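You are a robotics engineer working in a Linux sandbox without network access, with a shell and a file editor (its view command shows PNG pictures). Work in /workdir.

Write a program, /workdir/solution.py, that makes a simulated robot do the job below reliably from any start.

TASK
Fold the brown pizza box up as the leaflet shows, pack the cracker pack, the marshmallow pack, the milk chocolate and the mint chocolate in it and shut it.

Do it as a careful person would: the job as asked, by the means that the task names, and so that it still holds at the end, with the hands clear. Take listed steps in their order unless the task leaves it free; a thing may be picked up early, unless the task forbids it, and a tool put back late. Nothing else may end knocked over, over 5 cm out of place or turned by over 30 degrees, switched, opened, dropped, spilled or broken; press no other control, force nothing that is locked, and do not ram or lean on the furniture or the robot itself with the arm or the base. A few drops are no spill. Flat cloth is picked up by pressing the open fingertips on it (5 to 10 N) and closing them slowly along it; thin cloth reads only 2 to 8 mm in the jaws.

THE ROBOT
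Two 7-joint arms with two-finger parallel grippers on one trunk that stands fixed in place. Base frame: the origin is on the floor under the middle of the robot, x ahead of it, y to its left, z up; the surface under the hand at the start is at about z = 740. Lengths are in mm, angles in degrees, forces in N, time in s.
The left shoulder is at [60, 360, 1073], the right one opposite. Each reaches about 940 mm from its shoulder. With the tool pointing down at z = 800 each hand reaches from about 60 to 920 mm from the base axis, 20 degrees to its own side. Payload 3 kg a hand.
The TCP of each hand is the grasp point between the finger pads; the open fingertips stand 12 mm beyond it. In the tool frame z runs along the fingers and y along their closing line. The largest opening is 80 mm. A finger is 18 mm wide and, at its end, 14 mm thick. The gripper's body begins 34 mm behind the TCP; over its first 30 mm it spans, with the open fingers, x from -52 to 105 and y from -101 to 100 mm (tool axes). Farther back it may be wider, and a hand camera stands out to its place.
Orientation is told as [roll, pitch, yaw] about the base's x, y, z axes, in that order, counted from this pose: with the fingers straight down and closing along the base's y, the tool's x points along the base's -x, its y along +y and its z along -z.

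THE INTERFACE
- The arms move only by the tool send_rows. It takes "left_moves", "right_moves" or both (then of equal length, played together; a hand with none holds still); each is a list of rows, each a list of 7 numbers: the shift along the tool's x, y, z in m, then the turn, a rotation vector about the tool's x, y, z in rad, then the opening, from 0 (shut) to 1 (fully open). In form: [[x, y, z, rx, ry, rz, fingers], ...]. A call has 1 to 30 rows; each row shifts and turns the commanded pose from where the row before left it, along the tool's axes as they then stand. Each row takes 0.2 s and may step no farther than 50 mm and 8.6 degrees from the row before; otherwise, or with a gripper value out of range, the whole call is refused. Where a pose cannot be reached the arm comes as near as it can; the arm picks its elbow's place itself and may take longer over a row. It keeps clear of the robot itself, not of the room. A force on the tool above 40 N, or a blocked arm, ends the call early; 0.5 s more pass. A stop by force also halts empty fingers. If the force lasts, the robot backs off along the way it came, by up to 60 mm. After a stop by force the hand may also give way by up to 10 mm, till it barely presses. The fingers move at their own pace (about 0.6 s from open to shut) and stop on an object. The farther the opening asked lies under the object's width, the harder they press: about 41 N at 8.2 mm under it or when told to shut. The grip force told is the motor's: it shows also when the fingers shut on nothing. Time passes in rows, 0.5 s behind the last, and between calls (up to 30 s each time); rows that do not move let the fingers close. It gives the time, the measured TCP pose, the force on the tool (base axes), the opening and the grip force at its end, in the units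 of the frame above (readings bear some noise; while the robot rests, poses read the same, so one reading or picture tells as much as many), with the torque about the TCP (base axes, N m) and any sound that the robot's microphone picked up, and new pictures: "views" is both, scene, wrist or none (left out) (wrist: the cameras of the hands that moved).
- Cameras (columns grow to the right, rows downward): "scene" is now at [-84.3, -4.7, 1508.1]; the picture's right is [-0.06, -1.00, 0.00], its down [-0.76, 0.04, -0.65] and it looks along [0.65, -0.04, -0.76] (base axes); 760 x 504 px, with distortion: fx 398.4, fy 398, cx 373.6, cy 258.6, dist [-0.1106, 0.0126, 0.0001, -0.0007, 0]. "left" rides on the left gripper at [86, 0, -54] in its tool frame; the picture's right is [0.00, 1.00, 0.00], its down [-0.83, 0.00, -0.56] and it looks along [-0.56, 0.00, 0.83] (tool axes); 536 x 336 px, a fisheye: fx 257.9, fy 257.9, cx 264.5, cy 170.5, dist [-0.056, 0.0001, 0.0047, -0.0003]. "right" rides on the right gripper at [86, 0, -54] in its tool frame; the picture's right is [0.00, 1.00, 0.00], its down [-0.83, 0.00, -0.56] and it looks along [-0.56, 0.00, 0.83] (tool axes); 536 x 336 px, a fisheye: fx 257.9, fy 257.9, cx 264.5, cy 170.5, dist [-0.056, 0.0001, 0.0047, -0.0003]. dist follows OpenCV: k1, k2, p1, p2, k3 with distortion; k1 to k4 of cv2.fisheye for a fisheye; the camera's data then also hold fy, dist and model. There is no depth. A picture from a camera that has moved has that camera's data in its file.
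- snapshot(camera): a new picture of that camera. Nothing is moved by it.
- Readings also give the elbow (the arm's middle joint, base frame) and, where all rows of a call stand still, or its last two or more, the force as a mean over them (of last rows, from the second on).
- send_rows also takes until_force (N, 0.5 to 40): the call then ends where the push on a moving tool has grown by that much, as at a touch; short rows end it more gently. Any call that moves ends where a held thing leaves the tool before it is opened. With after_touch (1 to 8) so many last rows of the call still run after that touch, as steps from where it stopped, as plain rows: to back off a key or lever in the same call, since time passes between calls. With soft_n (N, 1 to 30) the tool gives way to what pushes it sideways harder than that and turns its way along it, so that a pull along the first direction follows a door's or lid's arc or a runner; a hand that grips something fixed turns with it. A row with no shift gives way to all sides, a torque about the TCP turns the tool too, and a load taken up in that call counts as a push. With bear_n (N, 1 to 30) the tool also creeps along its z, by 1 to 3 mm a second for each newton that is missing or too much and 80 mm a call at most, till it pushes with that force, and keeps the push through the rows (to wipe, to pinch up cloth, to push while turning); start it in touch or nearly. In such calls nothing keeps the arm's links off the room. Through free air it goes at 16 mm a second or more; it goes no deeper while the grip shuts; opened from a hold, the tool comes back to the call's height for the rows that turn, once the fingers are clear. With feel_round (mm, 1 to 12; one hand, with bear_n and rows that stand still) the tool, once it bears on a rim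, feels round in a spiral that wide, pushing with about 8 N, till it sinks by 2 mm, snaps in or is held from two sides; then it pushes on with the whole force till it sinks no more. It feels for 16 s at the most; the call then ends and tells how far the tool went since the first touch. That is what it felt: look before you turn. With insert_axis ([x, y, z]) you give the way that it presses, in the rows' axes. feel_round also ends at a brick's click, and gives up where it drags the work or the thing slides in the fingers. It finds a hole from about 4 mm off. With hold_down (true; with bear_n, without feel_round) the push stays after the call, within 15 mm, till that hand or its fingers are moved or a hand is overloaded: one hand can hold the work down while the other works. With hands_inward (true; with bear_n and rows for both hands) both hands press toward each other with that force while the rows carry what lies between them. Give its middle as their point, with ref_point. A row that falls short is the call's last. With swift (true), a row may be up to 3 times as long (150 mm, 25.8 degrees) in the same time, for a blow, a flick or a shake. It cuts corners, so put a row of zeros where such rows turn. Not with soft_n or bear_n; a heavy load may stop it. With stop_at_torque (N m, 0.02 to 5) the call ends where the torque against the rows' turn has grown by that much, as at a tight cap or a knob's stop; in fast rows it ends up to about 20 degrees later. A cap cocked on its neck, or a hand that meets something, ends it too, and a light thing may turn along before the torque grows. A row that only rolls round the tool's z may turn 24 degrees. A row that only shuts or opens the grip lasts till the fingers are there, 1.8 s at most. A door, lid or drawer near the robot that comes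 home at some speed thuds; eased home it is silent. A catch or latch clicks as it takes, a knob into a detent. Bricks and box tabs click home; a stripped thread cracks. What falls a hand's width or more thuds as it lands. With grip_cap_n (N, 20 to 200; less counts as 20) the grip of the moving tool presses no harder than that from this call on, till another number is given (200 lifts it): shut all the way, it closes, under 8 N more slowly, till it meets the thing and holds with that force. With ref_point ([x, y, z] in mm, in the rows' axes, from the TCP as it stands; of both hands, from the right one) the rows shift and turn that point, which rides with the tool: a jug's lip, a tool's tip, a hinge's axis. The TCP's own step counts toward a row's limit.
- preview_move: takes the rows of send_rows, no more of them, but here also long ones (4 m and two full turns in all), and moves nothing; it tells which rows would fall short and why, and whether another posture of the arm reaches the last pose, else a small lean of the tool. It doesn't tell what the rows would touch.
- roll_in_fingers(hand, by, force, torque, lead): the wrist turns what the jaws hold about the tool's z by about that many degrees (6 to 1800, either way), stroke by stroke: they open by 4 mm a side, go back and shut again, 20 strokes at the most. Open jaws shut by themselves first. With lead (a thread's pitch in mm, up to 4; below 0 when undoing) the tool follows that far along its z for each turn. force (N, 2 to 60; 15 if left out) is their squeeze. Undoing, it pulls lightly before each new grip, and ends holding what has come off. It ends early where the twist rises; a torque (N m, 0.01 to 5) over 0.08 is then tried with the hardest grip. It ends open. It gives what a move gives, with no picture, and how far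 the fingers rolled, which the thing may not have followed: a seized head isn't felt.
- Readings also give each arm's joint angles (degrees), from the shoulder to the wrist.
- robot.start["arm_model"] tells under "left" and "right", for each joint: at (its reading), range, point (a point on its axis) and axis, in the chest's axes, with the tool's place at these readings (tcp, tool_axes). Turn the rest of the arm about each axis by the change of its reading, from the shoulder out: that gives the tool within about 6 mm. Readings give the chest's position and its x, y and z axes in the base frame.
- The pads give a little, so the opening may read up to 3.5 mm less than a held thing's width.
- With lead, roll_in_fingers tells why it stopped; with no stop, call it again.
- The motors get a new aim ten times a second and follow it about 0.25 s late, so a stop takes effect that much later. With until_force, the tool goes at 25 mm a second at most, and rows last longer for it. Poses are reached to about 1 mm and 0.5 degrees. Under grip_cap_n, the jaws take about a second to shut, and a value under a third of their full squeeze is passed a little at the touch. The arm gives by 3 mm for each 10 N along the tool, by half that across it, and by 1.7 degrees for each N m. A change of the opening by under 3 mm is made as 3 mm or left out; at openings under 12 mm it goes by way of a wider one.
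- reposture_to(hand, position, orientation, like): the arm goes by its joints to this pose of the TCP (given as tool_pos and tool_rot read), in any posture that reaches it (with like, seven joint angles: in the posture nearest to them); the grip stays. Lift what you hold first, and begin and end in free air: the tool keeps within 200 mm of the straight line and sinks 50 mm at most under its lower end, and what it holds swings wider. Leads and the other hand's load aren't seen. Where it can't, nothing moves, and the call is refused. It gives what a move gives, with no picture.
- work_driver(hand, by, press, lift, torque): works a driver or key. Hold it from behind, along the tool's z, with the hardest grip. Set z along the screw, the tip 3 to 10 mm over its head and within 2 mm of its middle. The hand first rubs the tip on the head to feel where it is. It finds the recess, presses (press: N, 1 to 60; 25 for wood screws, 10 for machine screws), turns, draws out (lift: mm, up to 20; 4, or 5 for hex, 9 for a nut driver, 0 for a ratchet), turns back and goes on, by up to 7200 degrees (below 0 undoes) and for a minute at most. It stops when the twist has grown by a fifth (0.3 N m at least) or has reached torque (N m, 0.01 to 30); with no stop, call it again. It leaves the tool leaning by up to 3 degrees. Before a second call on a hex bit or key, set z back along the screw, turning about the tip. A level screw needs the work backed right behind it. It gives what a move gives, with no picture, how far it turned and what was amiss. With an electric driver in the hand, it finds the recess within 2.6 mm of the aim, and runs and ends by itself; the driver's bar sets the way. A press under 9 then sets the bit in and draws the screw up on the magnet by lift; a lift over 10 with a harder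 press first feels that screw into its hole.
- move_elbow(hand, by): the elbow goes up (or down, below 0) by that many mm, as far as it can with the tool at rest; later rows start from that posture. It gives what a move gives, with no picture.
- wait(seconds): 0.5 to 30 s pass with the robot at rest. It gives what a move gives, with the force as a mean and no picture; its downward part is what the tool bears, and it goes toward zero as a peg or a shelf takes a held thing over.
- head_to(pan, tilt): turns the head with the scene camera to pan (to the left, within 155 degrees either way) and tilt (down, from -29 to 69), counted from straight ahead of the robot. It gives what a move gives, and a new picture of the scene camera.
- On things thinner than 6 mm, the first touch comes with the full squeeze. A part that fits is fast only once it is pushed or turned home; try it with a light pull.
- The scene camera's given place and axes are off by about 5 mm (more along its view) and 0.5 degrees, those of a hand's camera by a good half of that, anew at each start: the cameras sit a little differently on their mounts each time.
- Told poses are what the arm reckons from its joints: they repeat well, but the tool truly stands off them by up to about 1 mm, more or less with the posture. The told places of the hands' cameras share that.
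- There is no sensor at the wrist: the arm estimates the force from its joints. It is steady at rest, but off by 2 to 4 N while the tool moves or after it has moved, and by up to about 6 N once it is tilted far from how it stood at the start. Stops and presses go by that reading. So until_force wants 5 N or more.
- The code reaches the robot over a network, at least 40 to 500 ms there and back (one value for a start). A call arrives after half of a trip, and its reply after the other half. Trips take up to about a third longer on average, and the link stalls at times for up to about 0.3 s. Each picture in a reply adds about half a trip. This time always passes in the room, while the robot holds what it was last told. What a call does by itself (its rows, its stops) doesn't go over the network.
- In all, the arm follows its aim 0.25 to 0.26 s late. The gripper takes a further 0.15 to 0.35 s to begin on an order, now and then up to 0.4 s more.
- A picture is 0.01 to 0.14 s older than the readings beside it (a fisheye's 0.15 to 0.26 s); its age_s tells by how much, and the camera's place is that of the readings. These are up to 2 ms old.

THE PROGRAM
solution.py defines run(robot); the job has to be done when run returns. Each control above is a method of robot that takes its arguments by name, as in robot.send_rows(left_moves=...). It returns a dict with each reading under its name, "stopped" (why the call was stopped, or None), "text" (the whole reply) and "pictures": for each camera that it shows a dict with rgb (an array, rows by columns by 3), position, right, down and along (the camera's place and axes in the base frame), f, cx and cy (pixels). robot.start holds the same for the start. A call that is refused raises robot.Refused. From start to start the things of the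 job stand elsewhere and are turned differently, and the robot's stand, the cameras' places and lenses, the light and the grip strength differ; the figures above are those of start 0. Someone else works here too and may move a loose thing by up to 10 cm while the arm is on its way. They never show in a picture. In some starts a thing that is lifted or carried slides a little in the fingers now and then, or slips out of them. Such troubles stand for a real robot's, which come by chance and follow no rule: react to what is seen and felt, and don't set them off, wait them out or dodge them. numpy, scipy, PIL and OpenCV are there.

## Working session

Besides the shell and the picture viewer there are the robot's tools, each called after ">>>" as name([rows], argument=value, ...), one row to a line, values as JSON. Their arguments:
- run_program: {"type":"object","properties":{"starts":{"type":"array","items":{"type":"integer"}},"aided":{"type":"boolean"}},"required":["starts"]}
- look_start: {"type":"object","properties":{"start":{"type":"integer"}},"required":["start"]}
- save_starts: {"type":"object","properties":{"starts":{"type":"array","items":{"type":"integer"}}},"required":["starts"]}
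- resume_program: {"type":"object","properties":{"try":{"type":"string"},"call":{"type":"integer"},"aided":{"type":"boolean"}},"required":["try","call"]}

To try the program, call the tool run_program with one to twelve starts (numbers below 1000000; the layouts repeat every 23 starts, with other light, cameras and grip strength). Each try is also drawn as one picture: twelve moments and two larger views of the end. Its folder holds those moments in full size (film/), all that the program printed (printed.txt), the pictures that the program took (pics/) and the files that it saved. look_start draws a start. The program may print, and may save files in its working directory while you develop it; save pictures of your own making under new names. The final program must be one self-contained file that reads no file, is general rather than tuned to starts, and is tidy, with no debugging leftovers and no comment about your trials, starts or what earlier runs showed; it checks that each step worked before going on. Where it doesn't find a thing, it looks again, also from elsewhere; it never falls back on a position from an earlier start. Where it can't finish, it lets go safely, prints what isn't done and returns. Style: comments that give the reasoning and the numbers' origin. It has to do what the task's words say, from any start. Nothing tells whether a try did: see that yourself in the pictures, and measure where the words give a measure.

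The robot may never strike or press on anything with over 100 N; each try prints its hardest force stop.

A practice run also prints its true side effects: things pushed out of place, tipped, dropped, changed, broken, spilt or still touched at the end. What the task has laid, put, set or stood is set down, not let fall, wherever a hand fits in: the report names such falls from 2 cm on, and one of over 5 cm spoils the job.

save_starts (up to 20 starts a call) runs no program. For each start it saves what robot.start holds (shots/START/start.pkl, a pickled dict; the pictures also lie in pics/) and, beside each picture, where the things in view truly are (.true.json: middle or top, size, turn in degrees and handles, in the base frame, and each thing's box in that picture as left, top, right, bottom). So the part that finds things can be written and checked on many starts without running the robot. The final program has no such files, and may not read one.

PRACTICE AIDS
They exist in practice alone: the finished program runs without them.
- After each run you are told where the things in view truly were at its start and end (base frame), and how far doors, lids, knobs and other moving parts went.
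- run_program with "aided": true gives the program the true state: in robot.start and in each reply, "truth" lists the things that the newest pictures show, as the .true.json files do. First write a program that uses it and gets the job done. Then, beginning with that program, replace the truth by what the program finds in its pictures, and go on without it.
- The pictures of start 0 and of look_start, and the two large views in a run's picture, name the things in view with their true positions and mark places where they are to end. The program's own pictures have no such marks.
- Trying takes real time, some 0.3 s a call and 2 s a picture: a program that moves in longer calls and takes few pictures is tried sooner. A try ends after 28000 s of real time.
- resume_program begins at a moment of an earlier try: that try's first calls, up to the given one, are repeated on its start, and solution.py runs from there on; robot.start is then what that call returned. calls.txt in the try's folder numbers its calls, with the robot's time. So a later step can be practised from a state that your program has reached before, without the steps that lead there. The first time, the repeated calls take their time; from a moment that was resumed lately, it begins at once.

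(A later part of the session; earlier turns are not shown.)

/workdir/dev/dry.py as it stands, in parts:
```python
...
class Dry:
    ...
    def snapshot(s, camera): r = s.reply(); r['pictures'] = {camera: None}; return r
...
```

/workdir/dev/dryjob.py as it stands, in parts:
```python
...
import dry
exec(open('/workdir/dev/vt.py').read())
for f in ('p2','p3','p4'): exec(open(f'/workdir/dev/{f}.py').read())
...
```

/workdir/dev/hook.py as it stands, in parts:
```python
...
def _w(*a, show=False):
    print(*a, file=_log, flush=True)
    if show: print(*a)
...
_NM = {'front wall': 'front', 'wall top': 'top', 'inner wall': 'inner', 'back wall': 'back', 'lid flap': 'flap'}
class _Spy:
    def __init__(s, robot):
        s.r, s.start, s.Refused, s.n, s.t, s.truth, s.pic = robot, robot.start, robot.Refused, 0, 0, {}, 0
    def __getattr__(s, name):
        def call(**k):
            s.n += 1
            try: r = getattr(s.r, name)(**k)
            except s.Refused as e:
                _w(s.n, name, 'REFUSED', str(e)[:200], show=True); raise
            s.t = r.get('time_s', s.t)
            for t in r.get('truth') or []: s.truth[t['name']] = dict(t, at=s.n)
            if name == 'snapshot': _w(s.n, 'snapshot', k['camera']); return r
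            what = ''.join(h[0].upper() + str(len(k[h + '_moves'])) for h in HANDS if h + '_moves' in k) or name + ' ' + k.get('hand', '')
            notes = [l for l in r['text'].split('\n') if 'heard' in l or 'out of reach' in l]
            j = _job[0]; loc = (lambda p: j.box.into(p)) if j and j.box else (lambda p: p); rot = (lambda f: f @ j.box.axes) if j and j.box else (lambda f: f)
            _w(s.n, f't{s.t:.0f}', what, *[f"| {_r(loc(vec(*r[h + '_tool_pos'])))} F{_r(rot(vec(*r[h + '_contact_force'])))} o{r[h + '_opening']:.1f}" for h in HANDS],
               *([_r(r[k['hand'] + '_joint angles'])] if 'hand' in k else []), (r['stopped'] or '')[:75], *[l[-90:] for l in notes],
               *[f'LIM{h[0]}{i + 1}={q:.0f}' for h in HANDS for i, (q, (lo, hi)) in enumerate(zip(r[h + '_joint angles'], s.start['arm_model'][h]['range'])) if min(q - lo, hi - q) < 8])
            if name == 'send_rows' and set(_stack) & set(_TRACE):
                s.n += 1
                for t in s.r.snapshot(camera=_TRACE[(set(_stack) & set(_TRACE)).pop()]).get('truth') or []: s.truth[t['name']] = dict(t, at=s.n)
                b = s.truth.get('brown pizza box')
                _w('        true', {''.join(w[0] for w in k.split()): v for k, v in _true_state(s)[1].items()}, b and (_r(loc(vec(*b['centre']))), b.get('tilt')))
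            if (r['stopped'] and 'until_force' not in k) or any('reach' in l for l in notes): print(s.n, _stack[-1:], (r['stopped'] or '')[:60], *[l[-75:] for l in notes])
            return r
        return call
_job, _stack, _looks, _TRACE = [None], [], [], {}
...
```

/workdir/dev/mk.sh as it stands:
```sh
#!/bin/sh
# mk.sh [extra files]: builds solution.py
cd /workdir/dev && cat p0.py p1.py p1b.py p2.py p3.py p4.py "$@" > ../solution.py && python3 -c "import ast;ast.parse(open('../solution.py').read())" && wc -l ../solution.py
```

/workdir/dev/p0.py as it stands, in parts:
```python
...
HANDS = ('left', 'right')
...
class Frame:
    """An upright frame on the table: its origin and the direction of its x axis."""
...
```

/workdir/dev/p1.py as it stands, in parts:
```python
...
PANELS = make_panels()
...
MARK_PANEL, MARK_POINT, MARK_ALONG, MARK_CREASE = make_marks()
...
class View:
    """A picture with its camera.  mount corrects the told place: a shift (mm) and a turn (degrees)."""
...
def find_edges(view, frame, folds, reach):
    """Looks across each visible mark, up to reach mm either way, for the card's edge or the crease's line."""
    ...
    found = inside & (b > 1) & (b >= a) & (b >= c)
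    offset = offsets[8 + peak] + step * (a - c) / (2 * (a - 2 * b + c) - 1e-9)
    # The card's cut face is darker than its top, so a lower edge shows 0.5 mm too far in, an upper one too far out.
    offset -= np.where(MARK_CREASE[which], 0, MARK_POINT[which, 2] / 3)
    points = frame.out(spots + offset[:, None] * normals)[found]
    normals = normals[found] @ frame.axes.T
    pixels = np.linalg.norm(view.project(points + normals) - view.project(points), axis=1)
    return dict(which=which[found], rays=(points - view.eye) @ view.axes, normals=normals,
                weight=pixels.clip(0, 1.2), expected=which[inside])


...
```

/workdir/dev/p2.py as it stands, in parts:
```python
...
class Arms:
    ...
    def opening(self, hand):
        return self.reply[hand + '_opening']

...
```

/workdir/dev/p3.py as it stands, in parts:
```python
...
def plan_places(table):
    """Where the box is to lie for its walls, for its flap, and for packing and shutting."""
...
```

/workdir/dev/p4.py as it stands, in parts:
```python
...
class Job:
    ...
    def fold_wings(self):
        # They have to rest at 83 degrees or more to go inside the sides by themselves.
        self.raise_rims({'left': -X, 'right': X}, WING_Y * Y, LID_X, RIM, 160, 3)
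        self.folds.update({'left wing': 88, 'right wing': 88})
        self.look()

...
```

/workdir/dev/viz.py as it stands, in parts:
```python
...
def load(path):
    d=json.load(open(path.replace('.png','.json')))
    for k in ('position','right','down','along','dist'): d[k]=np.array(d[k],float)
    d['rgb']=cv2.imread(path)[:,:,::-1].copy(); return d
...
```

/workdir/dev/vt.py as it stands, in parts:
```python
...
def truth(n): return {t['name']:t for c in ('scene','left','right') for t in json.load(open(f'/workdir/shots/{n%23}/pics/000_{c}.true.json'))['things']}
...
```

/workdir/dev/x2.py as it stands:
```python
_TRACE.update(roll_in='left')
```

```bash
cd /workdir && cat dev/p1b.py dev/p3.py; cat dev/vt.py
```

```text
def card_colour(view, frame):
    """The card's log colour in this camera, which takes out its colour cast."""
    logs = view.sample(view.logs, grid(frame, np.arange(-70, 71, 5), np.arange(-120, 280, 5), 2 * HALF))
    return np.nanmedian(logs.reshape(-1, 3), axis=0)


# Length, width and height, measured on the pictures.
PACKS = {'cracker pack': (105, 55, 22), 'marshmallow pack': (75, 52, 24),
         'milk chocolate': (70, 30, 16), 'mint chocolate': (70, 30, 16)}


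def pack_mask(name, logs):
    """Where log colours, taken against the card's, are the pack's.  Each bound lies halfway between the
    pack's colour and the nearest of wood, card, paper and glare."""
    r, g, b = np.moveaxis(logs, 2, 0)
    red, yellow = r - g, g - b
    if name == 'cracker pack':
        return (red < -0.28) & (yellow < -0.42)
    if name == 'marshmallow pack':
        return (red - yellow > 0.3) & (red > -0.04) & (yellow < -0.12) & (r > np.nanmedian(r) - 0.7)
    if name == 'mint chocolate':
        return (red < -0.25) & (yellow - red > 0.2)
    # Wood in deep shade has the orange pack's hue, but is dark.
    return (yellow + 0.55 * (r - np.nanmedian(r)) > 0.42) & (red > 0.08) & (yellow > 0.1)


def find_pack(view, card, name, around, reach, cell=1.0):
    """The frame (x along its length) of the pack that lies on the level of around, within reach; else None."""
    length, width, height = PACKS[name]
    span = np.arange(-reach, reach + cell, cell)
    points = grid(around, span, span, height)
    logs = view.sample(view.logs, points) - card
    if not np.isfinite(logs).any():
        return None
    mask = cv2.morphologyEx(pack_mask(name, logs).astype(np.uint8), cv2.MORPH_OPEN, np.ones((2, 2), np.uint8))
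    size = int(9 / cell) | 1                    # bridges the lettering
    mask = cv2.morphologyEx(mask, cv2.MORPH_CLOSE, cv2.getStructuringElement(cv2.MORPH_ELLIPSE, (size, size)))
    best = 1, None
    for contour in cv2.findContours(mask, cv2.RETR_EXTERNAL, cv2.CHAIN_APPROX_NONE)[0]:
        if cv2.contourArea(cv2.convexHull(contour)) * cell ** 2 < 0.6 * length * width:
            continue
        rim = points[contour[:, 0, 1], contour[:, 0, 0]] - around.axes @ vec(cell / 2, cell / 2, 0)
        _, _, angle = cv2.minAreaRect(rim[:, :2].astype(np.float32))
        for yaw in (angle, angle + 90):
            frame = Frame(*rim.mean(0)[:2], around.origin[2], yaw)
            local, eye = frame.into(rim)[:, :2], frame.into(view.eye)
            low, high, size = local.min(0), local.max(0), vec(length, width)
            # The sides that face the camera may show in the mask; the far edges are the top's own.
            near = np.where(eye[:2] < low, low, np.where(eye[:2] > high, high, eye[:2])) - eye[:2]
            sides = abs(near) * height / eye[2]
            extra = high - low + cell - size
            misfit = np.max(np.maximum(-extra, extra - sides) / (4 + 2 * cell + 0.05 * size))
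            middle = (low + high) / 2 + np.sign(near) * extra.clip(0, sides) / 2
            if misfit < best[0]:
                best = misfit, frame.moved(*middle, 0)
    return best[1]


def find_table(view, frame):
    """The corner of the table near the flat blank, as a frame whose x and y run along its edges."""
    cell, half, piece = 2, 220, 10
    span = np.arange(-half, half + 1) * cell
    points = grid(frame, span, span)
    blank = np.zeros(points.shape[:2], np.uint8)
    for panel in PANELS.values():
        cv2.fillConvexPoly(blank, np.round(np.array(panel[4]) / cell + half).astype(np.int32), 1)
    # The top differs from floor and wall now in lightness, now only in hue.
    logs = view.sample(view.logs, points) - card_colour(view, frame)
    image = logs @ np.array([(0.5, 3), (0.5, -3), (0, 0)], np.float32)
    # Left out: the blank, the packs with their shadows, and the robot's own stand, which reaches to x = 160.
    packs = np.any([pack_mask(name, logs) for name in PACKS], 0).astype(np.uint8)
    packs = cv2.dilate(cv2.erode(packs, np.ones((4, 4), np.uint8)), np.ones((25, 25), np.uint8))
    image[(cv2.dilate(blank, np.ones((7, 7), np.uint8)) + packs > 0) | (points[..., 0] < 190)] = math.nan

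    def steps(angle):
        """The contrast at each step along rays, 20 mm wide, that run in this direction."""
        warp = cv2.getRotationMatrix2D((half, half), angle, 1)
        turned = cv2.warpAffine(image, warp, blank.shape, borderValue=(math.nan,) * 4)[:-1]
        change = np.pad(turned[:, 4:] - turned[:, :-4], ((0, 0), (2, 2), (0, 0)))
        return np.linalg.norm(change.reshape(-1, piece, 2 * half + 1, 2).mean(1), axis=-1).clip(0, 0.4)

    def corner(angle):
        """The top is smooth, so its edge is the first line, 80 to 340 mm out, that two thirds of the rays on
        it cross.  The wood's grain stays below the bound."""
        rays, offsets = (steps(angle), steps(angle + 90)[::-1]), [40, 40]
        for k in (0, 1, 0, 1):
            on_top = rays[k][:(half + offsets[1 - k]) // piece, half + 40:half + 170]
            count = np.isfinite(on_top).sum(0)
            profile = np.where(count >= 8, np.sort(on_top, 0)[count // 3, np.arange(len(count))], 0)
            first = np.argmax(profile > 0.1)
            if profile[first] <= 0.1:
                return None
            offsets[k] = 40 + first + profile[first:first + 4].argmax()
        return frame.moved(0, 0, angle).moved(offsets[0] * cell, offsets[1] * cell, 180)

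    # All long lines in sight, of the top, its frame and the floor's boards, run along the table's edges.
    angle = max(np.arange(0, 90, 1.0), key=lambda a: sum(np.sum(np.nansum(steps(a + b), 0) ** 3) for b in (0, 90)))
    corners = [c for c in map(corner, angle + np.arange(0, 360, 90)) if c]
    return min(corners, key=lambda c: c.origin[0], default=None)


# ---------------------------------------------------------------------------------------------------
# Room on the table.  The table's frame has its origin at the near corner, x toward the back and y to the left.
# ---------------------------------------------------------------------------------------------------
DEPTH = 530                         # the leaflet stands at the back of the table, 575 mm from the front edge
Grasp = namedtuple('Grasp', 'hand pose width plain')        # the pose is told in the pack's frame


def on_table(table, points):
    """How far the points lie inside the table's edges."""
    return table.into(points)[..., :2].min(-1)


def block(frame, half_width, front, back, height):
    return frame.moved(0, (front + back) / 2, 0), (2 * half_width, back - front, height)


def standing_box(frame):
    """What stands up of the box once its walls, wings and flap are folded."""
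    return [block(frame, 82, -87, 87, 51), block(frame, 78, 87, FLAP_Y + 30, 42)]


def clearance(points, blocks):
    """The distance of each point from the nearest block: (the frame under its middle, its size)."""
    gaps = [np.linalg.norm((abs(frame.into(points)) - vec(*size) / (2, 2, 1)).clip(0), axis=-1) for frame, size in blocks]
    return np.min(gaps + [np.full(points.shape[:-1], 100.0)], 0)


def footprint(name):
    length, width, _ = PACKS[name]
    return np.array([(x * length / 2, y * width / 2, 0) for x in np.linspace(-1, 1, 5) for y in (-1, 0, 1)])


def hand_points(pose):
    """Points on the fingers, which flare to 28 mm, and on the underside of the gripper's body and its camera."""
    fingers = [(x, k * (pose.opening / 2 + y), z) for x in (-FINGER_X, FINGER_X) for k in (-1, 1)
               for y, z in ((0, TIP), (FINGER_Y, TIP), (28, -8))]
    body = [(x, y, z) for x in (-31, 31) for y in range(-100, 101, 25) for z in (-34, -70)]
    return pose.p + np.array(fingers + body + [(-52, 0, -34), (-52, 0, -70), (105, 0, -40)]) @ pose.R.T


@functools.cache
def ways_to_grasp(name):
    """(cost, pose in the pack's frame, width between the jaws), the cheapest first.  A plain grasp, from straight above
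    across the middle, costs nothing.  The others lean, take the pack by an end or askew, and so reach 140 mm farther."""
    ways = []
    for quarter, lean, end, skew, tilt in itertools.product(
            range(4), (0, 15, 30, 45, -15, -25), (0, 0.7, 1, -0.7, -1), (0, 12, -12, 25, -25), (0, 10, -10)):
        length, width = PACKS[name][:2][::-1 if quarter % 2 else 1]
        between = width / cos(skew) + 2 * FINGER_X * abs(sin(skew))
        if between > 75 or end * lean < 0:
            continue
        place = Frame(0, 0, 0, 90 * quarter).moved(-end * (length / 2 - 1 - width / 2 * abs(sin(skew))), 0, skew)
        R = turn(X, tilt) @ turn(Y, -lean) @ np.diag([1.0, -1.0, -1.0])
        # Upright fingertips end a third of the way up the pack; leaning ones keep 4 mm off the table.
        tip = max(PACKS[name][2] / 3, 4 + FINGER_X * abs(sin(lean)) + (between / 2 + 20) * abs(sin(tilt)))
        cost = abs(lean) / 12 + 3 * abs(end) + abs(skew) / 6 + abs(tilt) / 2.5 + max(0, between - 60) / 2.5
        ways.append((cost, place.pose(Pose((tip + TIP * cos(lean)) * Z, R, min(80, between + 18))), width))
    return sorted(ways, key=lambda way: way[0])


def best_grasp(name, pack, blocks):
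    """The cheapest grasp that an arm reaches and that keeps the hand off the blocks, with its cost."""
    best = math.inf, None
    for cost, local, width in ways_to_grasp(name):
        if cost > best[0]:
            break
        pose = pack.pose(local)
        for hand in HANDS:
            span, twist = reach_of(hand, pose)
            # The left hand is the one that packs, and its joint 7 stands at -45 to 45 over the box.
            total = cost + 0.8 * max(0, span - STRETCH + 5) + (hand == 'right') + abs(twist) / 500
            if span < 716 and total < best[0] and clearance(hand_points(pose), blocks).min() > 2:
                best = total, Grasp(hand, local, width, cost == 0 and hand == 'left' and span < STRETCH + 3)
    return best


def free_spot(name, pack, grasp, table, keep_off, others, later):
    """Where to lay the pack: off the blocks keep_off, with room for the hand among the others, and where the left hand
    can take it plainly among the blocks that stand later."""
    shifts = grid(Frame(0, 0, 0, 0), np.arange(300, 850, 8), np.arange(-250, 700, 8)).reshape(-1, 1, 3)
    shifts = shifts[(on_table(table, shifts) > 30)[:, 0] & (table.into(shifts)[:, 0, 0] < DEPTH - 50)]
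    plain = ways_to_grasp(name)[0][1]
    best = math.inf, None
    for angle in (0, 30, -30, 60, -60, 90, -90):
        frame = Frame(0, 0, TABLE_Z, pack.yaw + angle)
        outline, held = frame.out(footprint(name)) + shifts, frame.pose(grasp.pose)
        room = np.minimum(clearance(outline, keep_off + others), on_table(table, outline)).min(1)
        hand = np.minimum(clearance(hand_points(held) + shifts, others).min(1),
                          clearance(hand_points(frame.pose(plain)) + shifts, later).min(1))
        span, twist = reach_of(grasp.hand, held._replace(p=held.p + shifts[:, 0]))
        turned = twist - reach_of(grasp.hand, pack.pose(grasp.pose))[1]
        distance = np.linalg.norm((shifts[:, 0] - SHOULDER['left'])[:, :2], axis=1)
        cost = ((14 - room).clip(0) + (8 - hand).clip(0) - room.clip(0, 35) / 15
                + (span - STRETCH).clip(0) + (420 - span).clip(0) + (abs(twist + 45) - 150).clip(0) + (abs(turned) - 150).clip(0)
                + (distance - 765).clip(0) / 4 + np.linalg.norm((shifts[:, 0] - pack.origin)[:, :2], axis=1) / 120 + abs(angle) / 90)
        if cost.min() < best[0]:
            best = cost.min(), Frame(*shifts[cost.argmin(), 0, :2], TABLE_Z, frame.yaw)
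    return best


def place_box(table, poses, supported, overhanging=(), near=None):
    """The box frame at which the arms reach these (hand, pose), the supported points (x, y, margin) lie on the
    table and the overhanging ones beyond it.  Best is square to the robot, a little to the right of its middle."""
    shifts = grid(Frame(0, 0, 0, 0), np.arange(420, 620, 3), np.arange(-280, 140, 3)).reshape(-1, 3)
    best = math.inf, None
    for yaw in np.arange(-125, -84, 5) if near is None else near.yaw + np.arange(-25, 26, 5):
        frame = Frame(0, 0, TABLE_Z, yaw)
        cost = np.linalg.norm(shifts - (480, -115, 0), axis=1) / 50 + abs(yaw + 90) / 4
        if near is not None:
            cost += np.linalg.norm((shifts - near.origin)[:, :2], axis=1) / 25 + abs(yaw - near.yaw) / 4
        for hand, pose in poses:
            pose = frame.pose(pose)
            pose = pose._replace(p=pose.p + shifts)
            # Nearer than 360 mm to its own shoulder, an arm swings its wrist inward, toward the other one.
            cost += (reach_of(hand, pose)[0] - STRETCH + 10).clip(0) + (table.into(pose.p)[:, 0] - DEPTH + 30).clip(0)
            cost += (360 - np.linalg.norm((pose.p - SHOULDER[hand])[:, :2], axis=1)).clip(0)
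        for sign, points in ((1, supported), (-1, overhanging)):
            for x, y, margin in points:
                cost += (margin - sign * on_table(table, frame.out((x, y, 0)) + shifts)).clip(0)
        if cost.min() < best[0]:
            best = cost.min(), Frame(*shifts[cost.argmin(), :2], TABLE_Z, yaw)
    return best[1]


def apart(a, b, lever=200):
    """How far two frames are apart, with their turn counted at this distance."""
    return np.linalg.norm(a.origin - b.origin) + lever * abs(math.radians(wrap(a.yaw - b.yaw)))


def between_frames(a, b, step):
    return [a.toward(b, share) for share in np.linspace(0, 1, int(apart(a, b) / step) + 2)]


# ---------------------------------------------------------------------------------------------------
# Poses at the box, in the box frame
# ---------------------------------------------------------------------------------------------------
SIDE_Y, WING_Y = 25, 227            # where the fingers push: the flat blank balances at the first


def lookout(hand):
    """High over the hand's own side; its camera then sees the whole box."""
    return hand_at((SIDE[hand] * 130, 40, 220), -Z, SIDE[hand] * X, 80)


def edge_grip(hand, frame, y, tilt):
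    """Shut fingers on the table against the side edge of the blank, leaning by tilt toward their shoulder."""
    outward, point = SIDE[hand] * X, vec(SIDE[hand] * (FLOOR_X + WALL), y, 0)
    pose = corner_at(point, outward, -3)
    Q = turn(unit(np.cross(Z, frame.into(SHOULDER[hand]) - point)), tilt)
    pose = Pose(point + Q @ (pose.p - point), Q @ pose.R, 0)
    return raised(pose, -(pose.p + pose.R @ vec(0, 0, TIP))[2] + abs(pose.R[2, :2]) @ (FINGER_X, FINGER_Y))


def edge_grips(frame):
    """The grip on both edges that is nearest to the point of balance and in reach, and its y."""
    for y, tilt in ((SIDE_Y, 0), (SIDE_Y, 6), (-40, 6), (-100, 6), (-100, 12), (-100, 17)):
        grips = {hand: edge_grip(hand, frame, y, 0) for hand in HANDS}
        for hand in HANDS:
            if reach_of(hand, frame.pose(grips[hand]))[0] > STRETCH - 8:
                grips[hand] = edge_grip(hand, frame, y, tilt)
        if all(reach_of(hand, frame.pose(grip))[0] < STRETCH - 8 for hand, grip in grips.items()):
            break
    return grips, y


def on_lid(back, lid, along, inside=0.0):
    """The point so far along the lid from its crease and so far off its inner side, at these two crease angles."""
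    slope = back + lid
    return vec(0, FLOOR_Y + BACK * cos(back) + along * cos(slope) - inside * sin(slope),
               HALF + BACK * sin(back) + along * sin(slope) + inside * cos(slope))


def on_flap(back, lid, flap, along, inside=0.0):
    slope = back + lid + flap
    return on_lid(back, lid, LID) + along * vec(0, cos(slope), sin(slope)) + inside * vec(0, -sin(slope), cos(slope))


def rear_finger_at(point, lean=0):
    """The wide open right hand with the tip of its rear pad at the point; the front finger is lower by lean."""
    return hand_at(point - 40 * vec(0, cos(lean), sin(lean)), vec(0, sin(lean), -cos(lean)), X, 80)


def backstop(x, y, z):
    """The left hand's shut fingers behind the back wall, leaning out of the right hand's way."""
    return corner_at(vec(x, y + FINGER_X, z), vec(-sin(40), cos(40), 0), 35)


def front_clamp(x=0, z=10, lean=0, opening=30):
    """The left hand astride the finished front wall."""
    return hand_at((x, -80.5, z), -Z * cos(lean) + X * sin(lean), -X, opening)


def plan_places(table):
    """Where the box is to lie for its walls, for its flap, and for packing and shutting."""
    squeezes = [(h, corner_at(vec(SIDE[h] * x, y, 0), SIDE[h] * X, -6)) for h in HANDS for x, y in ((131, SIDE_Y), (119, WING_Y))]
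    ears = [(h, hand_at((SIDE[h] * x, y, 31), -Z, SIDE[h] * X)) for h in HANDS for x, y in ((79, -123), (125, -75))]
    # The front wall is lifted from beyond the table's edge, while its crease lies on the table.
    walls = place_box(table, squeezes + ears, [(0, -FLOOR_Y, 20), (-131, SIDE_Y, 10), (131, SIDE_Y, 10)],
                      [(x, TIP_Y + 7, 14) for x in (-FINGER_Y, 0, FINGER_Y)])
    flap = [('right', corner_at(vec(0, FLAP_Y + RIM + 5, 0), Y, -6, -1)), ('left', front_clamp())]
    shut = [('right', hand_at((0, FLAP_Y + 13, 16), -Z, X)), ('right', rear_finger_at(vec(0, -20, 50))),
            ('left', backstop(-25, 100, 32))]
    corners = [(x, -87, 10) for x in (-FLOOR_X, FLOOR_X)]
    flap_place = place_box(table, flap, [(0, -FLOOR_Y, 5), (0, FLAP_Y + RIM, 30)], near=walls)
    return walls, flap_place, place_box(table, shut, corners, near=flap_place)
import sys,glob,json,time; sys.path.insert(0,'/workdir/dev')
for f in ('p0','p1','p1b'): exec(open(f'/workdir/dev/{f}.py').read())
np.set_printoptions(precision=2,suppress=True,linewidth=170)
def loadpic(path):
    d=json.load(open(path.replace('.png','.json'))); d['rgb']=cv2.imread(path)[:,:,::-1].copy(); return d
def V_(path,mount=None): return View(path.split('_')[-1][:-4],loadpic(path),np.zeros(6) if mount is None else mount)
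def truth(n): return {t['name']:t for c in ('scene','left','right') for t in json.load(open(f'/workdir/shots/{n%23}/pics/000_{c}.true.json'))['things']}
def tframe(n):
    t=truth(n); b=t['brown pizza box']
    piv = {'front wall': (0, -84), 'back wall': (0, 84), 'left side': (-79, 2), 'right side': (79, 2),'lid':(0,133),'lid flap':(0,292),'wall top': (0, -132), 'inner wall': (0, -139)}
    P=[(complex(*v),complex(*t['brown pizza box '+k]['pivot'][:2])) for k,v in piv.items() if 'brown pizza box '+k in t]+[(0,complex(*b['centre'][:2]))]
    a,q=np.array(P).T; r=np.sum((q-q.mean())*np.conj(a-a.mean())); r/=abs(r); o=q.mean()-r*a.mean()
    return Frame(o.real,o.imag,740,np.degrees(np.angle(r)))
def err(f,t): return np.r_[t.into(f.origin)[:2],wrap(f.yaw-t.yaw)]
def overlay(v,frame,folds,sc=2,reach=2.5):
    im=cv2.resize(np.ascontiguousarray(v.picture['rgb'][:,:,::-1]),None,fx=sc,fy=sc,interpolation=cv2.INTER_CUBIC)
    w,s,n=visible_marks(frame.into(v.eye),fold_up(folds)); e=find_edges(v,frame,folds,reach)
    for k,(u,vv) in zip(w,v.project(frame.out(s))): cv2.circle(im,(int(round((u+.5)*sc-.5)),int(round((vv+.5)*sc-.5))),1,(0,255,0) if k in e['which'] else (0,0,255),-1)
    return im
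```

```bash
cd /workdir && python3 - <<'E'
import pickle, numpy as np, cv2
rows=[]
for s in (0,6,1):
    L=pickle.load(open(f'runs/047_start{s}/looks.pkl','rb'))
    print([(l['n'],l['step'][:1]) for l in L])
    l=[l for l in L if l['step'][:1]==['fold_wings']][0]
    rows.append(np.hstack([p['rgb'] for _,p in l['pics']]))
    print({k:(t.get('now'),t['at']) for k,t in l['truth'].items() if 'now' in t})
cv2.imwrite('/tmp/a.png',np.vstack(rows)[...,::-1])
E
```

```text
[(13, []), (61, ['set_out']), (76, ['set_out']), (106, ['fold_sides']), (134, ['fold_ears']), (201, ['fold_front']), (236, ['fold_wings']), (270, ['fold_flap']), (331, ['pack']), (365, ['shut'])]
{'brown pizza box back wall': (0.0, 236), 'brown pizza box right back ear': (83.7, 236), 'brown pizza box left back ear': (87.2, 236), 'brown pizza box right side': (88.8, 236), 'brown pizza box left side': (88.8, 236), 'brown pizza box right front ear': (89.6, 236), 'brown pizza box wall top': (81.7, 236), 'brown pizza box inner wall': (97.4, 236), 'brown pizza box front wall': (89.5, 236), 'brown pizza box left front ear': (89.6, 236)}
[(13, []), (61, ['set_out']), (76, ['set_out']), (106, ['fold_sides']), (134, ['fold_ears']), (205, ['fold_front']), (239, ['fold_wings'])]
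{'brown pizza box back wall': (-0.0, 239), 'brown pizza box left back ear': (87.1, 239), 'brown pizza box right back ear': (85.0, 239), 'brown pizza box left side': (89.0, 239), 'brown pizza box right side': (89.0, 239), 'brown pizza box front wall': (89.4, 239), 'brown pizza box left front ear': (89.6, 239), 'brown pizza box right front ear': (89.6, 239), 'brown pizza box wall top': (86.8, 239), 'brown pizza box inner wall': (92.4, 239)}
[(13, []), (63, ['set_out']), (78, ['set_out']), (109, ['fold_sides']), (137, ['fold_ears']), (206, ['fold_front']), (240, ['fold_wings']), (276, ['fold_flap']), (337, ['pack']), (371, ['shut'])]
{'brown pizza box right back ear': (84.7, 240), 'brown pizza box back wall': (-0.0, 240), 'brown pizza box right side': (89.0, 240), 'brown pizza box left back ear': (87.7, 240), 'brown pizza box left side': (89.0, 240), 'brown pizza box right front ear': (89.6, 240), 'brown pizza box front wall': (89.4, 240), 'brown pizza box left front ear': (89.6, 240), 'brown pizza box inner wall': (92.7, 240), 'brown pizza box wall top': (86.4, 240)}
```

View /tmp/a.png

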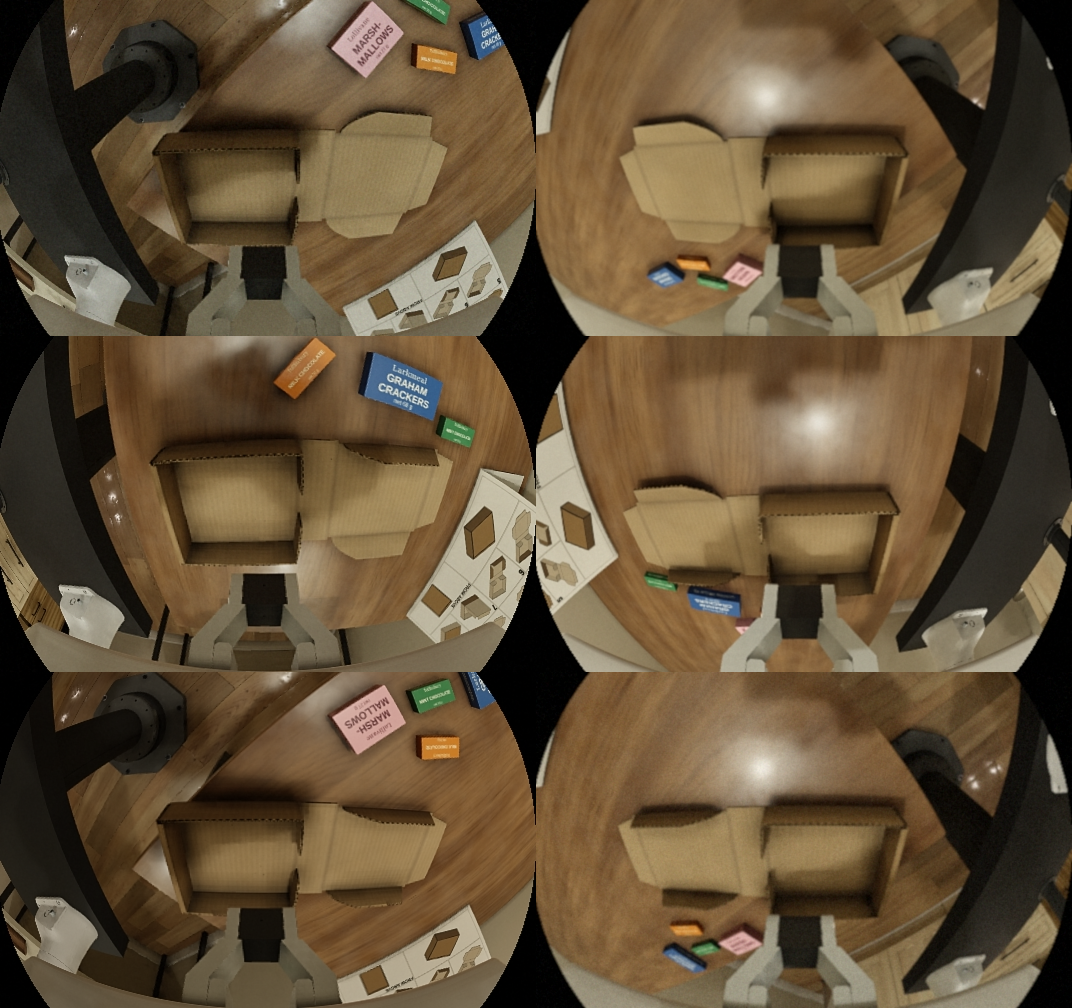

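```bash
cd /workdir && cat > dev/mkres.py <<'E'
"""mkres.py TRY N 'python body using job' -> dev/res.py: restores the job's state from the look at call N of that try."""
import sys, pickle, numpy as np
t, n, body = sys.argv[1], int(sys.argv[2]), sys.argv[3]
L = pickle.load(open(f'/workdir/runs/{t}/looks.pkl', 'rb'))
l = [x for x in L if x['n'] <= n][-1]
f = lambda v: [float(x) for x in v]
src = f'''

def _run(robot):
    job = Job(robot)
    job.mounts = {{k: np.array(v) for k, v in { {k: f(v) for k, v in l['mounts'].items()} }.items()}}
    job.card = {{k: np.array(v) for k, v in { {k: f(v) for k, v in l['card'].items()} }.items()}}
    job.box, job.table = Frame(*{f(l['box'])}), Frame(*{f(l['table'])})
    job.places = plan_places(job.table)
    job.folds = { {k: float(v) for k, v in l['folds'].items()} }
    job.packs = {{k: Frame(*v) for k, v in { {k: f(v) for k, v in l['packs'].items()} }.items()}}
    for h in HANDS: job.arms.aim[h] = job.arms.aim[h]._replace(opening=80 if job.arms.opening(h) > 70 else job.arms.opening(h))
    try:
''' + ''.join('        ' + line + '\n' for line in body.split('\n')) + '''    except (Trouble, robot.Refused) as e:
        print('TROUBLE', e)
'''
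open('/workdir/dev/res.py', 'w').write(src)
print(l['n'], l['step'])
E
python3 - <<'E'
s=open('/workdir/dev/hook.py').read()
s=s.replace("s.start['arm_model'][h]['range']","_RANGE")
s=s.replace("class _Spy:","_RANGE = RANGE_\nclass _Spy:")
import pickle
st=pickle.load(open('/workdir/shots/0/start.pkl','rb'))
print(st['arm_model']['left']['range'],st['arm_model']['right']['range'])
s=s.replace('RANGE_',repr([list(map(float,r)) for r in st['arm_model']['left']['range']]))
open('/workdir/dev/hook.py','w').write(s)
E
grep -n "_RANGE" dev/hook.py | cut -c1-200
```

```text
[[-164.0, 164.0], [-99.0, 99.0], [-164.0, 164.0], [6.0, 174.0], [-164.0, 164.0], [-33.0, 179.0], [-209.0, 119.0]] [[-164.0, 164.0], [-99.0, 99.0], [-164.0, 164.0], [6.0, 174.0], [-164.0, 164.0], [-33.0, 179.0], [-209.0, 119.0]]
11:_RANGE = [[-164.0, 164.0], [-99.0, 99.0], [-164.0, 164.0], [6.0, 174.0], [-164.0, 164.0], [-33.0, 179.0], [-209.0, 119.0]]
29:               *[f'LIM{h[0]}{i + 1}={q:.0f}' for h in HANDS for i, (q, (lo, hi)) in enumerate(zip(r[h + '_joint angles'], _RANGE)) if min(q - lo, hi - q) < 8])
```

```bash
cd /workdir && python3 - <<'E'
s=open('/workdir/dev/hook.py').read()
old=s[s.index("                s.n += 1\n                for t in s.r.snapshot"):s.index("                b = s.truth.get('brown pizza box')\n                _w('        true'")]
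new="""                for cam in _TRACE[(set(_stack) & set(_TRACE)).pop()].split():
                    s.n += 1
                    for t in s.r.snapshot(camera=cam).get('truth') or []: s.truth[t['name']] = dict(t, at=s.n)
"""
s=s.replace(old,new)
open('/workdir/dev/hook.py','w').write(s)
E
python3 dev/mkres.py 047_start0 201 'job.fold_wings()'; echo "_TRACE.update(raise_rims='scene left')" > dev/x2.py; dev/mk.sh hook.py res.py x2.py; tail -22 solution.py | cut -c1-160
```

```text
201 ['fold_front', 'look']
1562 ../solution.py
    setattr(Job, name, g)
for _n, _f in list(vars(Job).items()):
    if callable(_f) and _n not in '__init__ go go_together rise fly view blocks_beside blocks_now blocks_later grasp_for lies_handy spot_for check_pinch work_ro
_run = run
def run(robot):
    _run(_Spy(robot))


def _run(robot):
    job = Job(robot)
    job.mounts = {k: np.array(v) for k, v in {'scene': [-1.3526734308725612, -1.0532550959399323, 2.5762456645727245, 0.40103287507110674, -0.19472837087453176,
    job.card = {k: np.array(v) for k, v in {'left': [5.0042829513549805, 4.859131336212158, 4.477725028991699], 'right': [5.057153701782227, 4.887581825256348, 
    job.box, job.table = Frame(*[450.7859897340217, -30.770681208111572, 740.0, -90.49144054141414]), Frame(*[254.40646705982977, -80.75781886789974, 740.0, 314
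    job.places = plan_places(job.table)
    job.folds = {'left side': 89.0, 'right side': 89.0, 'left front ear': 90.0, 'right back ear': 86.0, 'left back ear': 86.0, 'right front ear': 90.0, 'front':
    job.packs = {k: Frame(*v) for k, v in {'cracker pack': [811.8735131397825, 237.3042823521207, 740.0, 34.69513702392578], 'marshmallow pack': [604.5290617021
    for h in HANDS: job.arms.aim[h] = job.arms.aim[h]._replace(opening=80 if job.arms.opening(h) > 70 else job.arms.opening(h))
    try:
        job.fold_wings()
    except (Trouble, robot.Refused) as e:
        print('TROUBLE', e)
_TRACE.update(raise_rims='scene left')
```

>>> resume_program(try="047_start0", call=199, aided=true)

```text
start 0: the program ran to its end; ended at 418 s after 95 calls; force stops 0; side effects: none; picture: runs/048_start0/film.png
truly, at the start (base frame, mm): brown pizza box middle [485.0, -107.0, 741.0], turned -136.0 degrees; cracker pack middle [808.0, 79.0, 751.0], turned 35.0 degrees; brown pizza box inside top [486.0, -109.0, 743.0], turned -136.0 degrees; marshmallow pack middle [543.0, 141.0, 752.0], turned 55.0 degrees; milk chocolate middle [708.0, 164.0, 748.0], turned 4.0 degrees; mint chocolate middle [578.0, 51.0, 748.0], turned -13.0 degrees; brown pizza box lid middle [631.0, -260.0, 741.0], turned to 0.0 degrees (shut 90.0, open 0.0); brown pizza box right lid wing middle [566.0, -327.0, 741.0], turned to 0.0 degrees (shut 90.0, open 0.0); brown pizza box lid flap middle [699.0, -331.0, 741.0], turned to 0.0 degrees (shut 90.0, open 0.0); brown pizza box left lid wing middle [700.0, -198.0, 741.0], turned to 0.0 degrees (shut 90.0, open 0.0); brown pizza box back wall middle [560.0, -186.0, 741.0], turned to -0.0 degrees (shut 90.0, open 0.0); brown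 pizza box right back ear middle [485.0, -256.0, 741.0], turned to 0.0 degrees (shut 90.0, open 0.0); brown pizza box left back ear middle [634.0, -114.0, 741.0], turned to 0.0 degrees (shut 90.0, open 0.0); leaflet middle [912.0, -374.0, 873.0], turned -132.0 degrees; brown pizza box right side middle [410.0, -179.0, 741.0], turned to 0.0 degrees (shut 90.0, open 0.0); brown pizza box left side middle [559.0, -36.0, 741.0], turned to 0.0 degrees (shut 90.0, open 0.0)
truly, at the end (base frame, mm): brown pizza box middle [445.0, -32.0, 741.0], turned -90.0 degrees; cracker pack middle [811.0, 234.0, 751.0], turned 35.0 degrees; brown pizza box inside top [447.0, -32.0, 743.0], turned -90.0 degrees; marshmallow pack middle [604.0, 172.0, 752.0], turned 55.0 degrees; milk chocolate middle [708.0, 164.0, 748.0], turned 4.0 degrees; mint chocolate middle [685.0, 236.0, 748.0], turned -13.0 degrees; brown pizza box right side middle [445.0, -111.0, 766.0], turned to 89.0 degrees (shut 90.0, open 0.0); brown pizza box left side middle [446.0, 48.0, 766.0], turned to 89.0 degrees (shut 90.0, open 0.0); brown pizza box right back ear middle [528.0, -85.0, 766.0], turned to 83.7 degrees (shut 90.0, open 0.0); brown pizza box left back ear middle [528.0, 20.0, 766.0], turned to 87.1 degrees (shut 90.0, open 0.0); brown pizza box wall top middle [364.0, -31.0, 790.0], turned to 85.4 degrees (shut 90.0, open 0.0); brown pizza box back wall middle [553.0, -33.0, 741.0], turned to 0.0 degrees (shut 90.0, open 0.0); brown pizza box inner wall middle [368.0, -31.0, 766.0], turned to 93.7 degrees (shut 90.0, open 0.0); brown pizza box front wall middle [361.0, -31.0, 766.0], turned to 89.4 degrees (shut 90.0, open 0.0); brown pizza box right lid wing middle [659.0, -108.0, 760.0], turned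 to 88.3 degrees (shut 90.0, open 0.0); brown pizza box left lid wing middle [660.0, 42.0, 760.0], turned to 86.9 degrees (shut 90.0, open 0.0)
truly, parts that move: brown pizza box lid turns from 90 (shut) to 0 (open) degrees: 0 at the start, -1.2 to 1.1 on the way, -0 at the end; brown pizza box right lid wing turns from 90 (shut) to 0 (open) degrees: 0 at the start, 0 to 153.1 on the way, 88.3 at the end; brown pizza box lid flap turns from 90 (shut) to 0 (open) degrees: 0 at the start, 0 to 0.2 on the way, 0.2 at the end; brown pizza box left lid wing turns from 90 (shut) to 0 (open) degrees: 0 at the start, 0 to 150.9 on the way, 86.9 at the end; brown pizza box back wall turns from 90 (shut) to 0 (open) degrees: -0 at the start, -1.2 to 3 on the way, 0 at the end; brown pizza box right back ear turns from 90 (shut) to 0 (open) degrees: 0 at the start, -11.4 to 147.5 on the way, 83.7 at the end; brown pizza box left back ear turns from 90 (shut) to 0 (open) degrees: 0 at the start, -13.4 to 147.8 on the way, 87.1 at the end; brown pizza box right side turns from 90 (shut) to 0 (open) degrees: 0 at the start, 0 to 141.5 on the way, 89 at the end
fold_wings 95 t418;
```

```bash
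cd /workdir && python3 - <<'E'
import re
for l in open('runs/048_start0/log.txt'):
    if l.strip().startswith('true'):
        m=re.search(r"\{.*\}",l); d=eval(m[0]); print('      ',{k:v for k,v in d.items() if k in('llw','rlw','l','bw','lf')}, l[m.end():].strip())
    else: print(l.rstrip()[:130])
E
```

```text
  >> fold_wings
    >> raise_rims
1 t347 L7R7 | [-127, 227, 73] F[1, 1, 1] o0.0 | [127, 228, 71] F[1, 0, -1] o0.0
       {} ([-1, -5, 2], 0)
      >> feel_table
4 t348 L3R3 | [-127, 227, 17] F[0, 1, 1] o0.0 | [127, 227, 16] F[2, -1, 0] o0.0
       {} ([-1, -5, 2], 0)
7 t351 L9R9 | [-127, 227, 13] F[-2, 0, 5] o0.0 | [127, 227, 13] F[4, -3, 6] o0.0
       {} ([-1, -5, 2], 0)
10 t352 L2R2 | [-126, 227, 13] F[-1, 3, 0] o0.0 | [127, 227, 13] F[4, -2, 3] o0.0
       {} ([-1, -5, 2], 0)
13 t355 L7R7 | [-122, 227, 13] F[-5, 2, 1] o0.0 | [123, 227, 13] F[6, -1, -1] o0.0
       {} ([-1, -5, 2], 0)
16 t356 L3R3 | [-122, 227, 13] F[-8, 2, 1] o0.0 | [122, 227, 13] F[10, -1, 0] o0.0
       {} ([-1, -5, 1], 0)
19 t357 L1R1 | [-122, 227, 13] F[-8, 2, 1] o0.0 | [122, 227, 13] F[10, -1, 0] o0.0
       {} ([-1, -5, 1], 0)
22 t358 L1R1 | [-122, 227, 13] F[-10, 2, 1] o0.0 | [122, 227, 13] F[12, -2, 1] o0.0
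       {} ([-1, -5, 1], 0)
25 t360 L5R5 | [-122, 228, 20] F[-11, 3, -1] o0.0 | [122, 228, 19] F[12, -1, -3] o0.0
       {} ([-1, -5, 4], 1)
28 t362 L6R6 | [-122, 228, 20] F[-19, 3, 0] o0.0 | [122, 229, 19] F[19, -1, -3] o0.0
       {'llw': 3, 'rlw': 2} ([-1, -4, 3], 1)
31 t363 L3R3 | [-122, 229, 19] F[-21, 2, 0] o0.0 | [122, 229, 19] F[22, -1, -2] o0.0
       {'llw': 5, 'rlw': 5} ([-2, -3, 2], 1)
34 t364 L2R2 | [-122, 230, 19] F[-22, 2, 0] o0.0 | [122, 228, 19] F[24, 0, -2] o0.0
       {'llw': 8, 'rlw': 8} ([-3, -3, 2], 0)
37 t366 L2R2 | [-121, 230, 19] F[-22, 1, 0] o0.0 | [122, 229, 19] F[26, -1, -1] o0.0
       {'llw': 8, 'rlw': 9} ([-2, -3, 2], 0)
40 t366 L1R1 | [-121, 230, 20] F[-25, 1, 2] o0.0 | [122, 229, 19] F[27, -1, -1] o0.0
       {'llw': 9, 'rlw': 9} ([-2, -3, 2], 0)
43 t371 L20R20 | [-104, 229, 48] F[-12, 1, 10] o0.0 | [102, 228, 46] F[10, 2, 3] o0.0
       {'llw': 58, 'rlw': 63} ([-2, -3, 2], 0)
46 t373 L6R6 | [-123, 227, 28] F[-2, 1, 3] o0.0 | [123, 227, 26] F[1, -1, -1] o0.0
       {'llw': 18, 'rlw': 29} ([1, -5, 2], 0)
49 t374 L2R2 | [-130, 227, 29] F[-1, 1, 1] o0.0 | [130, 227, 29] F[1, 1, -1] o0.0
       {'llw': 19, 'rlw': 29} ([1, -5, 2], 0)
52 t376 L3R3 | [-127, 227, 17] F[-2, 2, 0] o0.0 | [127, 227, 16] F[2, -1, 0] o0.0
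       {'llw': 19, 'rlw': 29} ([1, -5, 2], 0)
55 t377 L3R3 | [-119, 227, 22] F[-2, 0, 1] o0.0 | [120, 227, 21] F[2, 0, -1] o0.0
       {'llw': 24, 'rlw': 30} ([1, -6, 2], 1)
58 t384 L30 | [-60, 228, 30] F[-5, 2, 5] o0.0 | [121, 227, 22] F[5, 0, 1] o0.0
       {'llw': 141, 'rlw': 36} ([5, -5, 1], 0)
61 t385 L2 | [-58, 228, 27] F[-2, 3, 4] o0.0 | [121, 227, 22] F[4, 0, 1] o0.0
       {'llw': 150, 'rlw': 35} ([4, -6, 2], 0)
64 t389 wait  | [-58, 228, 26] F[-1, 3, 3] o0.0 | [121, 227, 22] F[4, 0, 1] o0.0
65 t391 L9 | [-83, 227, 43] F[0, 2, 1] o0.0 | [119, 227, 21] F[1, -1, -1] o0.0
       {'llw': 92, 'rlw': 31} ([2, -6, 2], 0)
68 t393 L6 | [-85, 227, 21] F[0, 0, 2] o0.0 | [119, 227, 21] F[1, -2, -1] o0.0
       {'llw': 92, 'rlw': 29} ([2, -6, 2], 0)
71 t400 R30 | [-87, 228, 22] F[-4, -1, 2] o0.0 | [61, 228, 29] F[5, -3, 1] o0.0
       {'llw': 99, 'rlw': 144} ([0, -6, 1], 0)
74 t401 R2 | [-86, 228, 22] F[-4, 0, 1] o0.0 | [58, 227, 25] F[3, -1, 1] o0.0
       {'llw': 99, 'rlw': 153} ([0, -6, 2], 0)
77 t405 wait  | [-86, 228, 22] F[-4, 0, 2] o0.0 | [58, 227, 25] F[3, -1, 0] o0.0
78 t408 R9 | [-85, 227, 21] F[0, -1, 0] o0.0 | [84, 227, 42] F[2, 0, -2] o0.0
       {'llw': 92, 'rlw': 94} ([1, -6, 2], 0)
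81 t410 R6 | [-85, 227, 21] F[-1, -1, 1] o0.0 | [85, 227, 20] F[2, 0, -1] o0.0
       {'llw': 92, 'rlw': 92} ([1, -6, 1], 0)
84 t412 L7R7 | [-103, 228, 21] F[1, 0, 1] o0.0 | [103, 227, 20] F[0, -1, -1] o0.0
       {'llw': 87, 'rlw': 88} ([1, -6, 1], 0)
87 t413 L3R3 | [-103, 228, 102] F[0, 1, 1] o0.0 | [104, 227, 101] F[3, 0, -1] o0.0
       {'llw': 87, 'rlw': 88} ([1, -6, 1], 0)
    >> look
90 t414 L1R1 | [-103, 227, 121] F[0, 2, 1] o0.0 | [104, 227, 119] F[2, -1, -2] o0.0
91 t416 L6R6 | [-128, 39, 233] F[0, 1, 0] o0.0 | [130, 40, 232] F[1, 0, 0] o0.0
92 t417 reposture_to left | [-130, 40, 232] F[-1, 0, 1] o0.0 | [130, 41, 232] F[0, 0, 0] o0.0 [-56, 31, 90, 132, -39, 55, -31]
93 t418 reposture_to right | [-130, 40, 232] F[-1, 0, 1] o0.0 | [130, 41, 232] F[0, 0, 1] o0.0 [-71, 34, 98, 137, -41, 56, -35]
94 snapshot left
95 snapshot right
      >> locate
95 t418 ['fold_wings'] box [445, -32, -91] err [-0.3, 0.3, 0.7] share 0.67 true {'left lid wing': 87, 'right lid wing': 88, 'left 
```

```bash
cd /workdir && cat > /tmp/t1.py <<'E'
exec(open('/workdir/dev/vt.py').read())
import pickle
for s in (0,6,1):
    L=pickle.load(open(f'runs/047_start{s}/looks.pkl','rb'))
    l=[l for l in L if l['step'][:1]==['fold_wings']][0]
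    views=[View(n,p,l['mounts'][n]) for n,p in l['pics']]
    fr=Frame(*l['box'])
    for w in ('left wing','right wing'):
        out=[]
        for a in (0,6,10,15,20,25,30,40,60,80,90,100,110):
            f={**l['folds'],w:a}
            e=[find_edges(v,fr,f,2.0) for v in views]
            i=list(PANELS).index(w)
            out.append((a,sum((MARK_PANEL[x['which']]==i).sum() for x in e),sum((MARK_PANEL[x['expected']]==i).sum() for x in e)))
        print(s,w,[tuple(map(int,o)) for o in out])
E
python3 /tmp/t1.py; python3 -c "
import cv2
im=cv2.imread('/workdir/runs/047_start0/film/09_403s.png'); print(im.shape)"
```

```text
0 left wing [(0, 44, 100), (6, 0, 48), (10, 0, 48), (15, 0, 48), (20, 0, 48), (25, 0, 48), (30, 0, 48), (40, 0, 73), (60, 0, 52), (80, 0, 46), (90, 0, 50), (100, 0, 53), (110, 0, 54)]
0 right wing [(0, 44, 101), (6, 0, 48), (10, 0, 48), (15, 0, 48), (20, 0, 48), (25, 0, 48), (30, 0, 48), (40, 0, 73), (60, 1, 53), (80, 0, 46), (90, 0, 51), (100, 0, 53), (110, 0, 53)]
6 left wing [(0, 38, 92), (6, 25, 48), (10, 26, 48), (15, 25, 48), (20, 24, 48), (25, 23, 48), (30, 23, 48), (40, 29, 72), (60, 29, 76), (80, 9, 46), (90, 12, 47), (100, 33, 51), (110, 13, 54)]
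6 right wing [(0, 48, 101), (6, 0, 48), (10, 0, 48), (15, 0, 48), (20, 0, 48), (25, 0, 72), (30, 0, 73), (40, 0, 73), (60, 0, 47), (80, 0, 49), (90, 0, 53), (100, 0, 53), (110, 0, 54)]
1 left wing [(0, 31, 100), (6, 26, 48), (10, 26, 48), (15, 25, 48), (20, 28, 48), (25, 27, 48), (30, 31, 48), (40, 52, 73), (60, 31, 52), (80, 22, 46), (90, 21, 50), (100, 17, 53), (110, 15, 54)]
1 right wing [(0, 21, 100), (6, 36, 48), (10, 35, 48), (15, 33, 48), (20, 33, 48), (25, 31, 48), (30, 31, 48), (40, 55, 73), (60, 32, 53), (80, 29, 46), (90, 29, 50), (100, 26, 53), (110, 24, 54)]
(400, 640, 3)
```

View /workdir/runs/047_start0/film/09_403s.png

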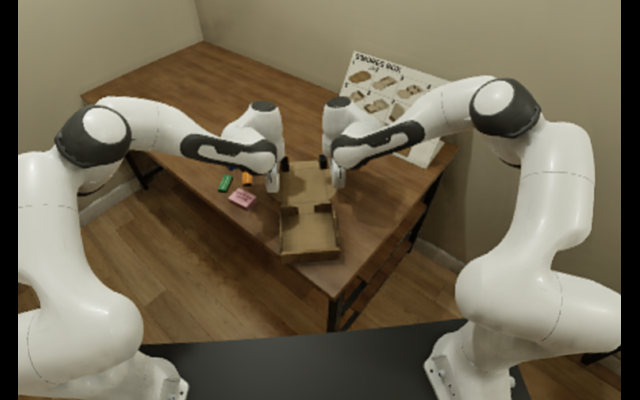

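```bash
cd /workdir && python3 - <<'E'
import pickle, numpy as np, cv2
rows=[]
for s in (0,6,1):
    L=pickle.load(open(f'runs/047_start{s}/looks.pkl','rb'))
    l=[l for l in L if l['step'][:1]==['fold_wings']][0]
    a,b=[p['rgb'] for _,p in l['pics']]
    rows.append(cv2.resize(np.hstack([a[95:250,280:470],b[105:260,60:250]]),None,fx=2.6,fy=2.6,interpolation=cv2.INTER_CUBIC))
cv2.imwrite('/tmp/a.png',np.vstack(rows)[...,::-1])
E
```

```text
(no output)
```

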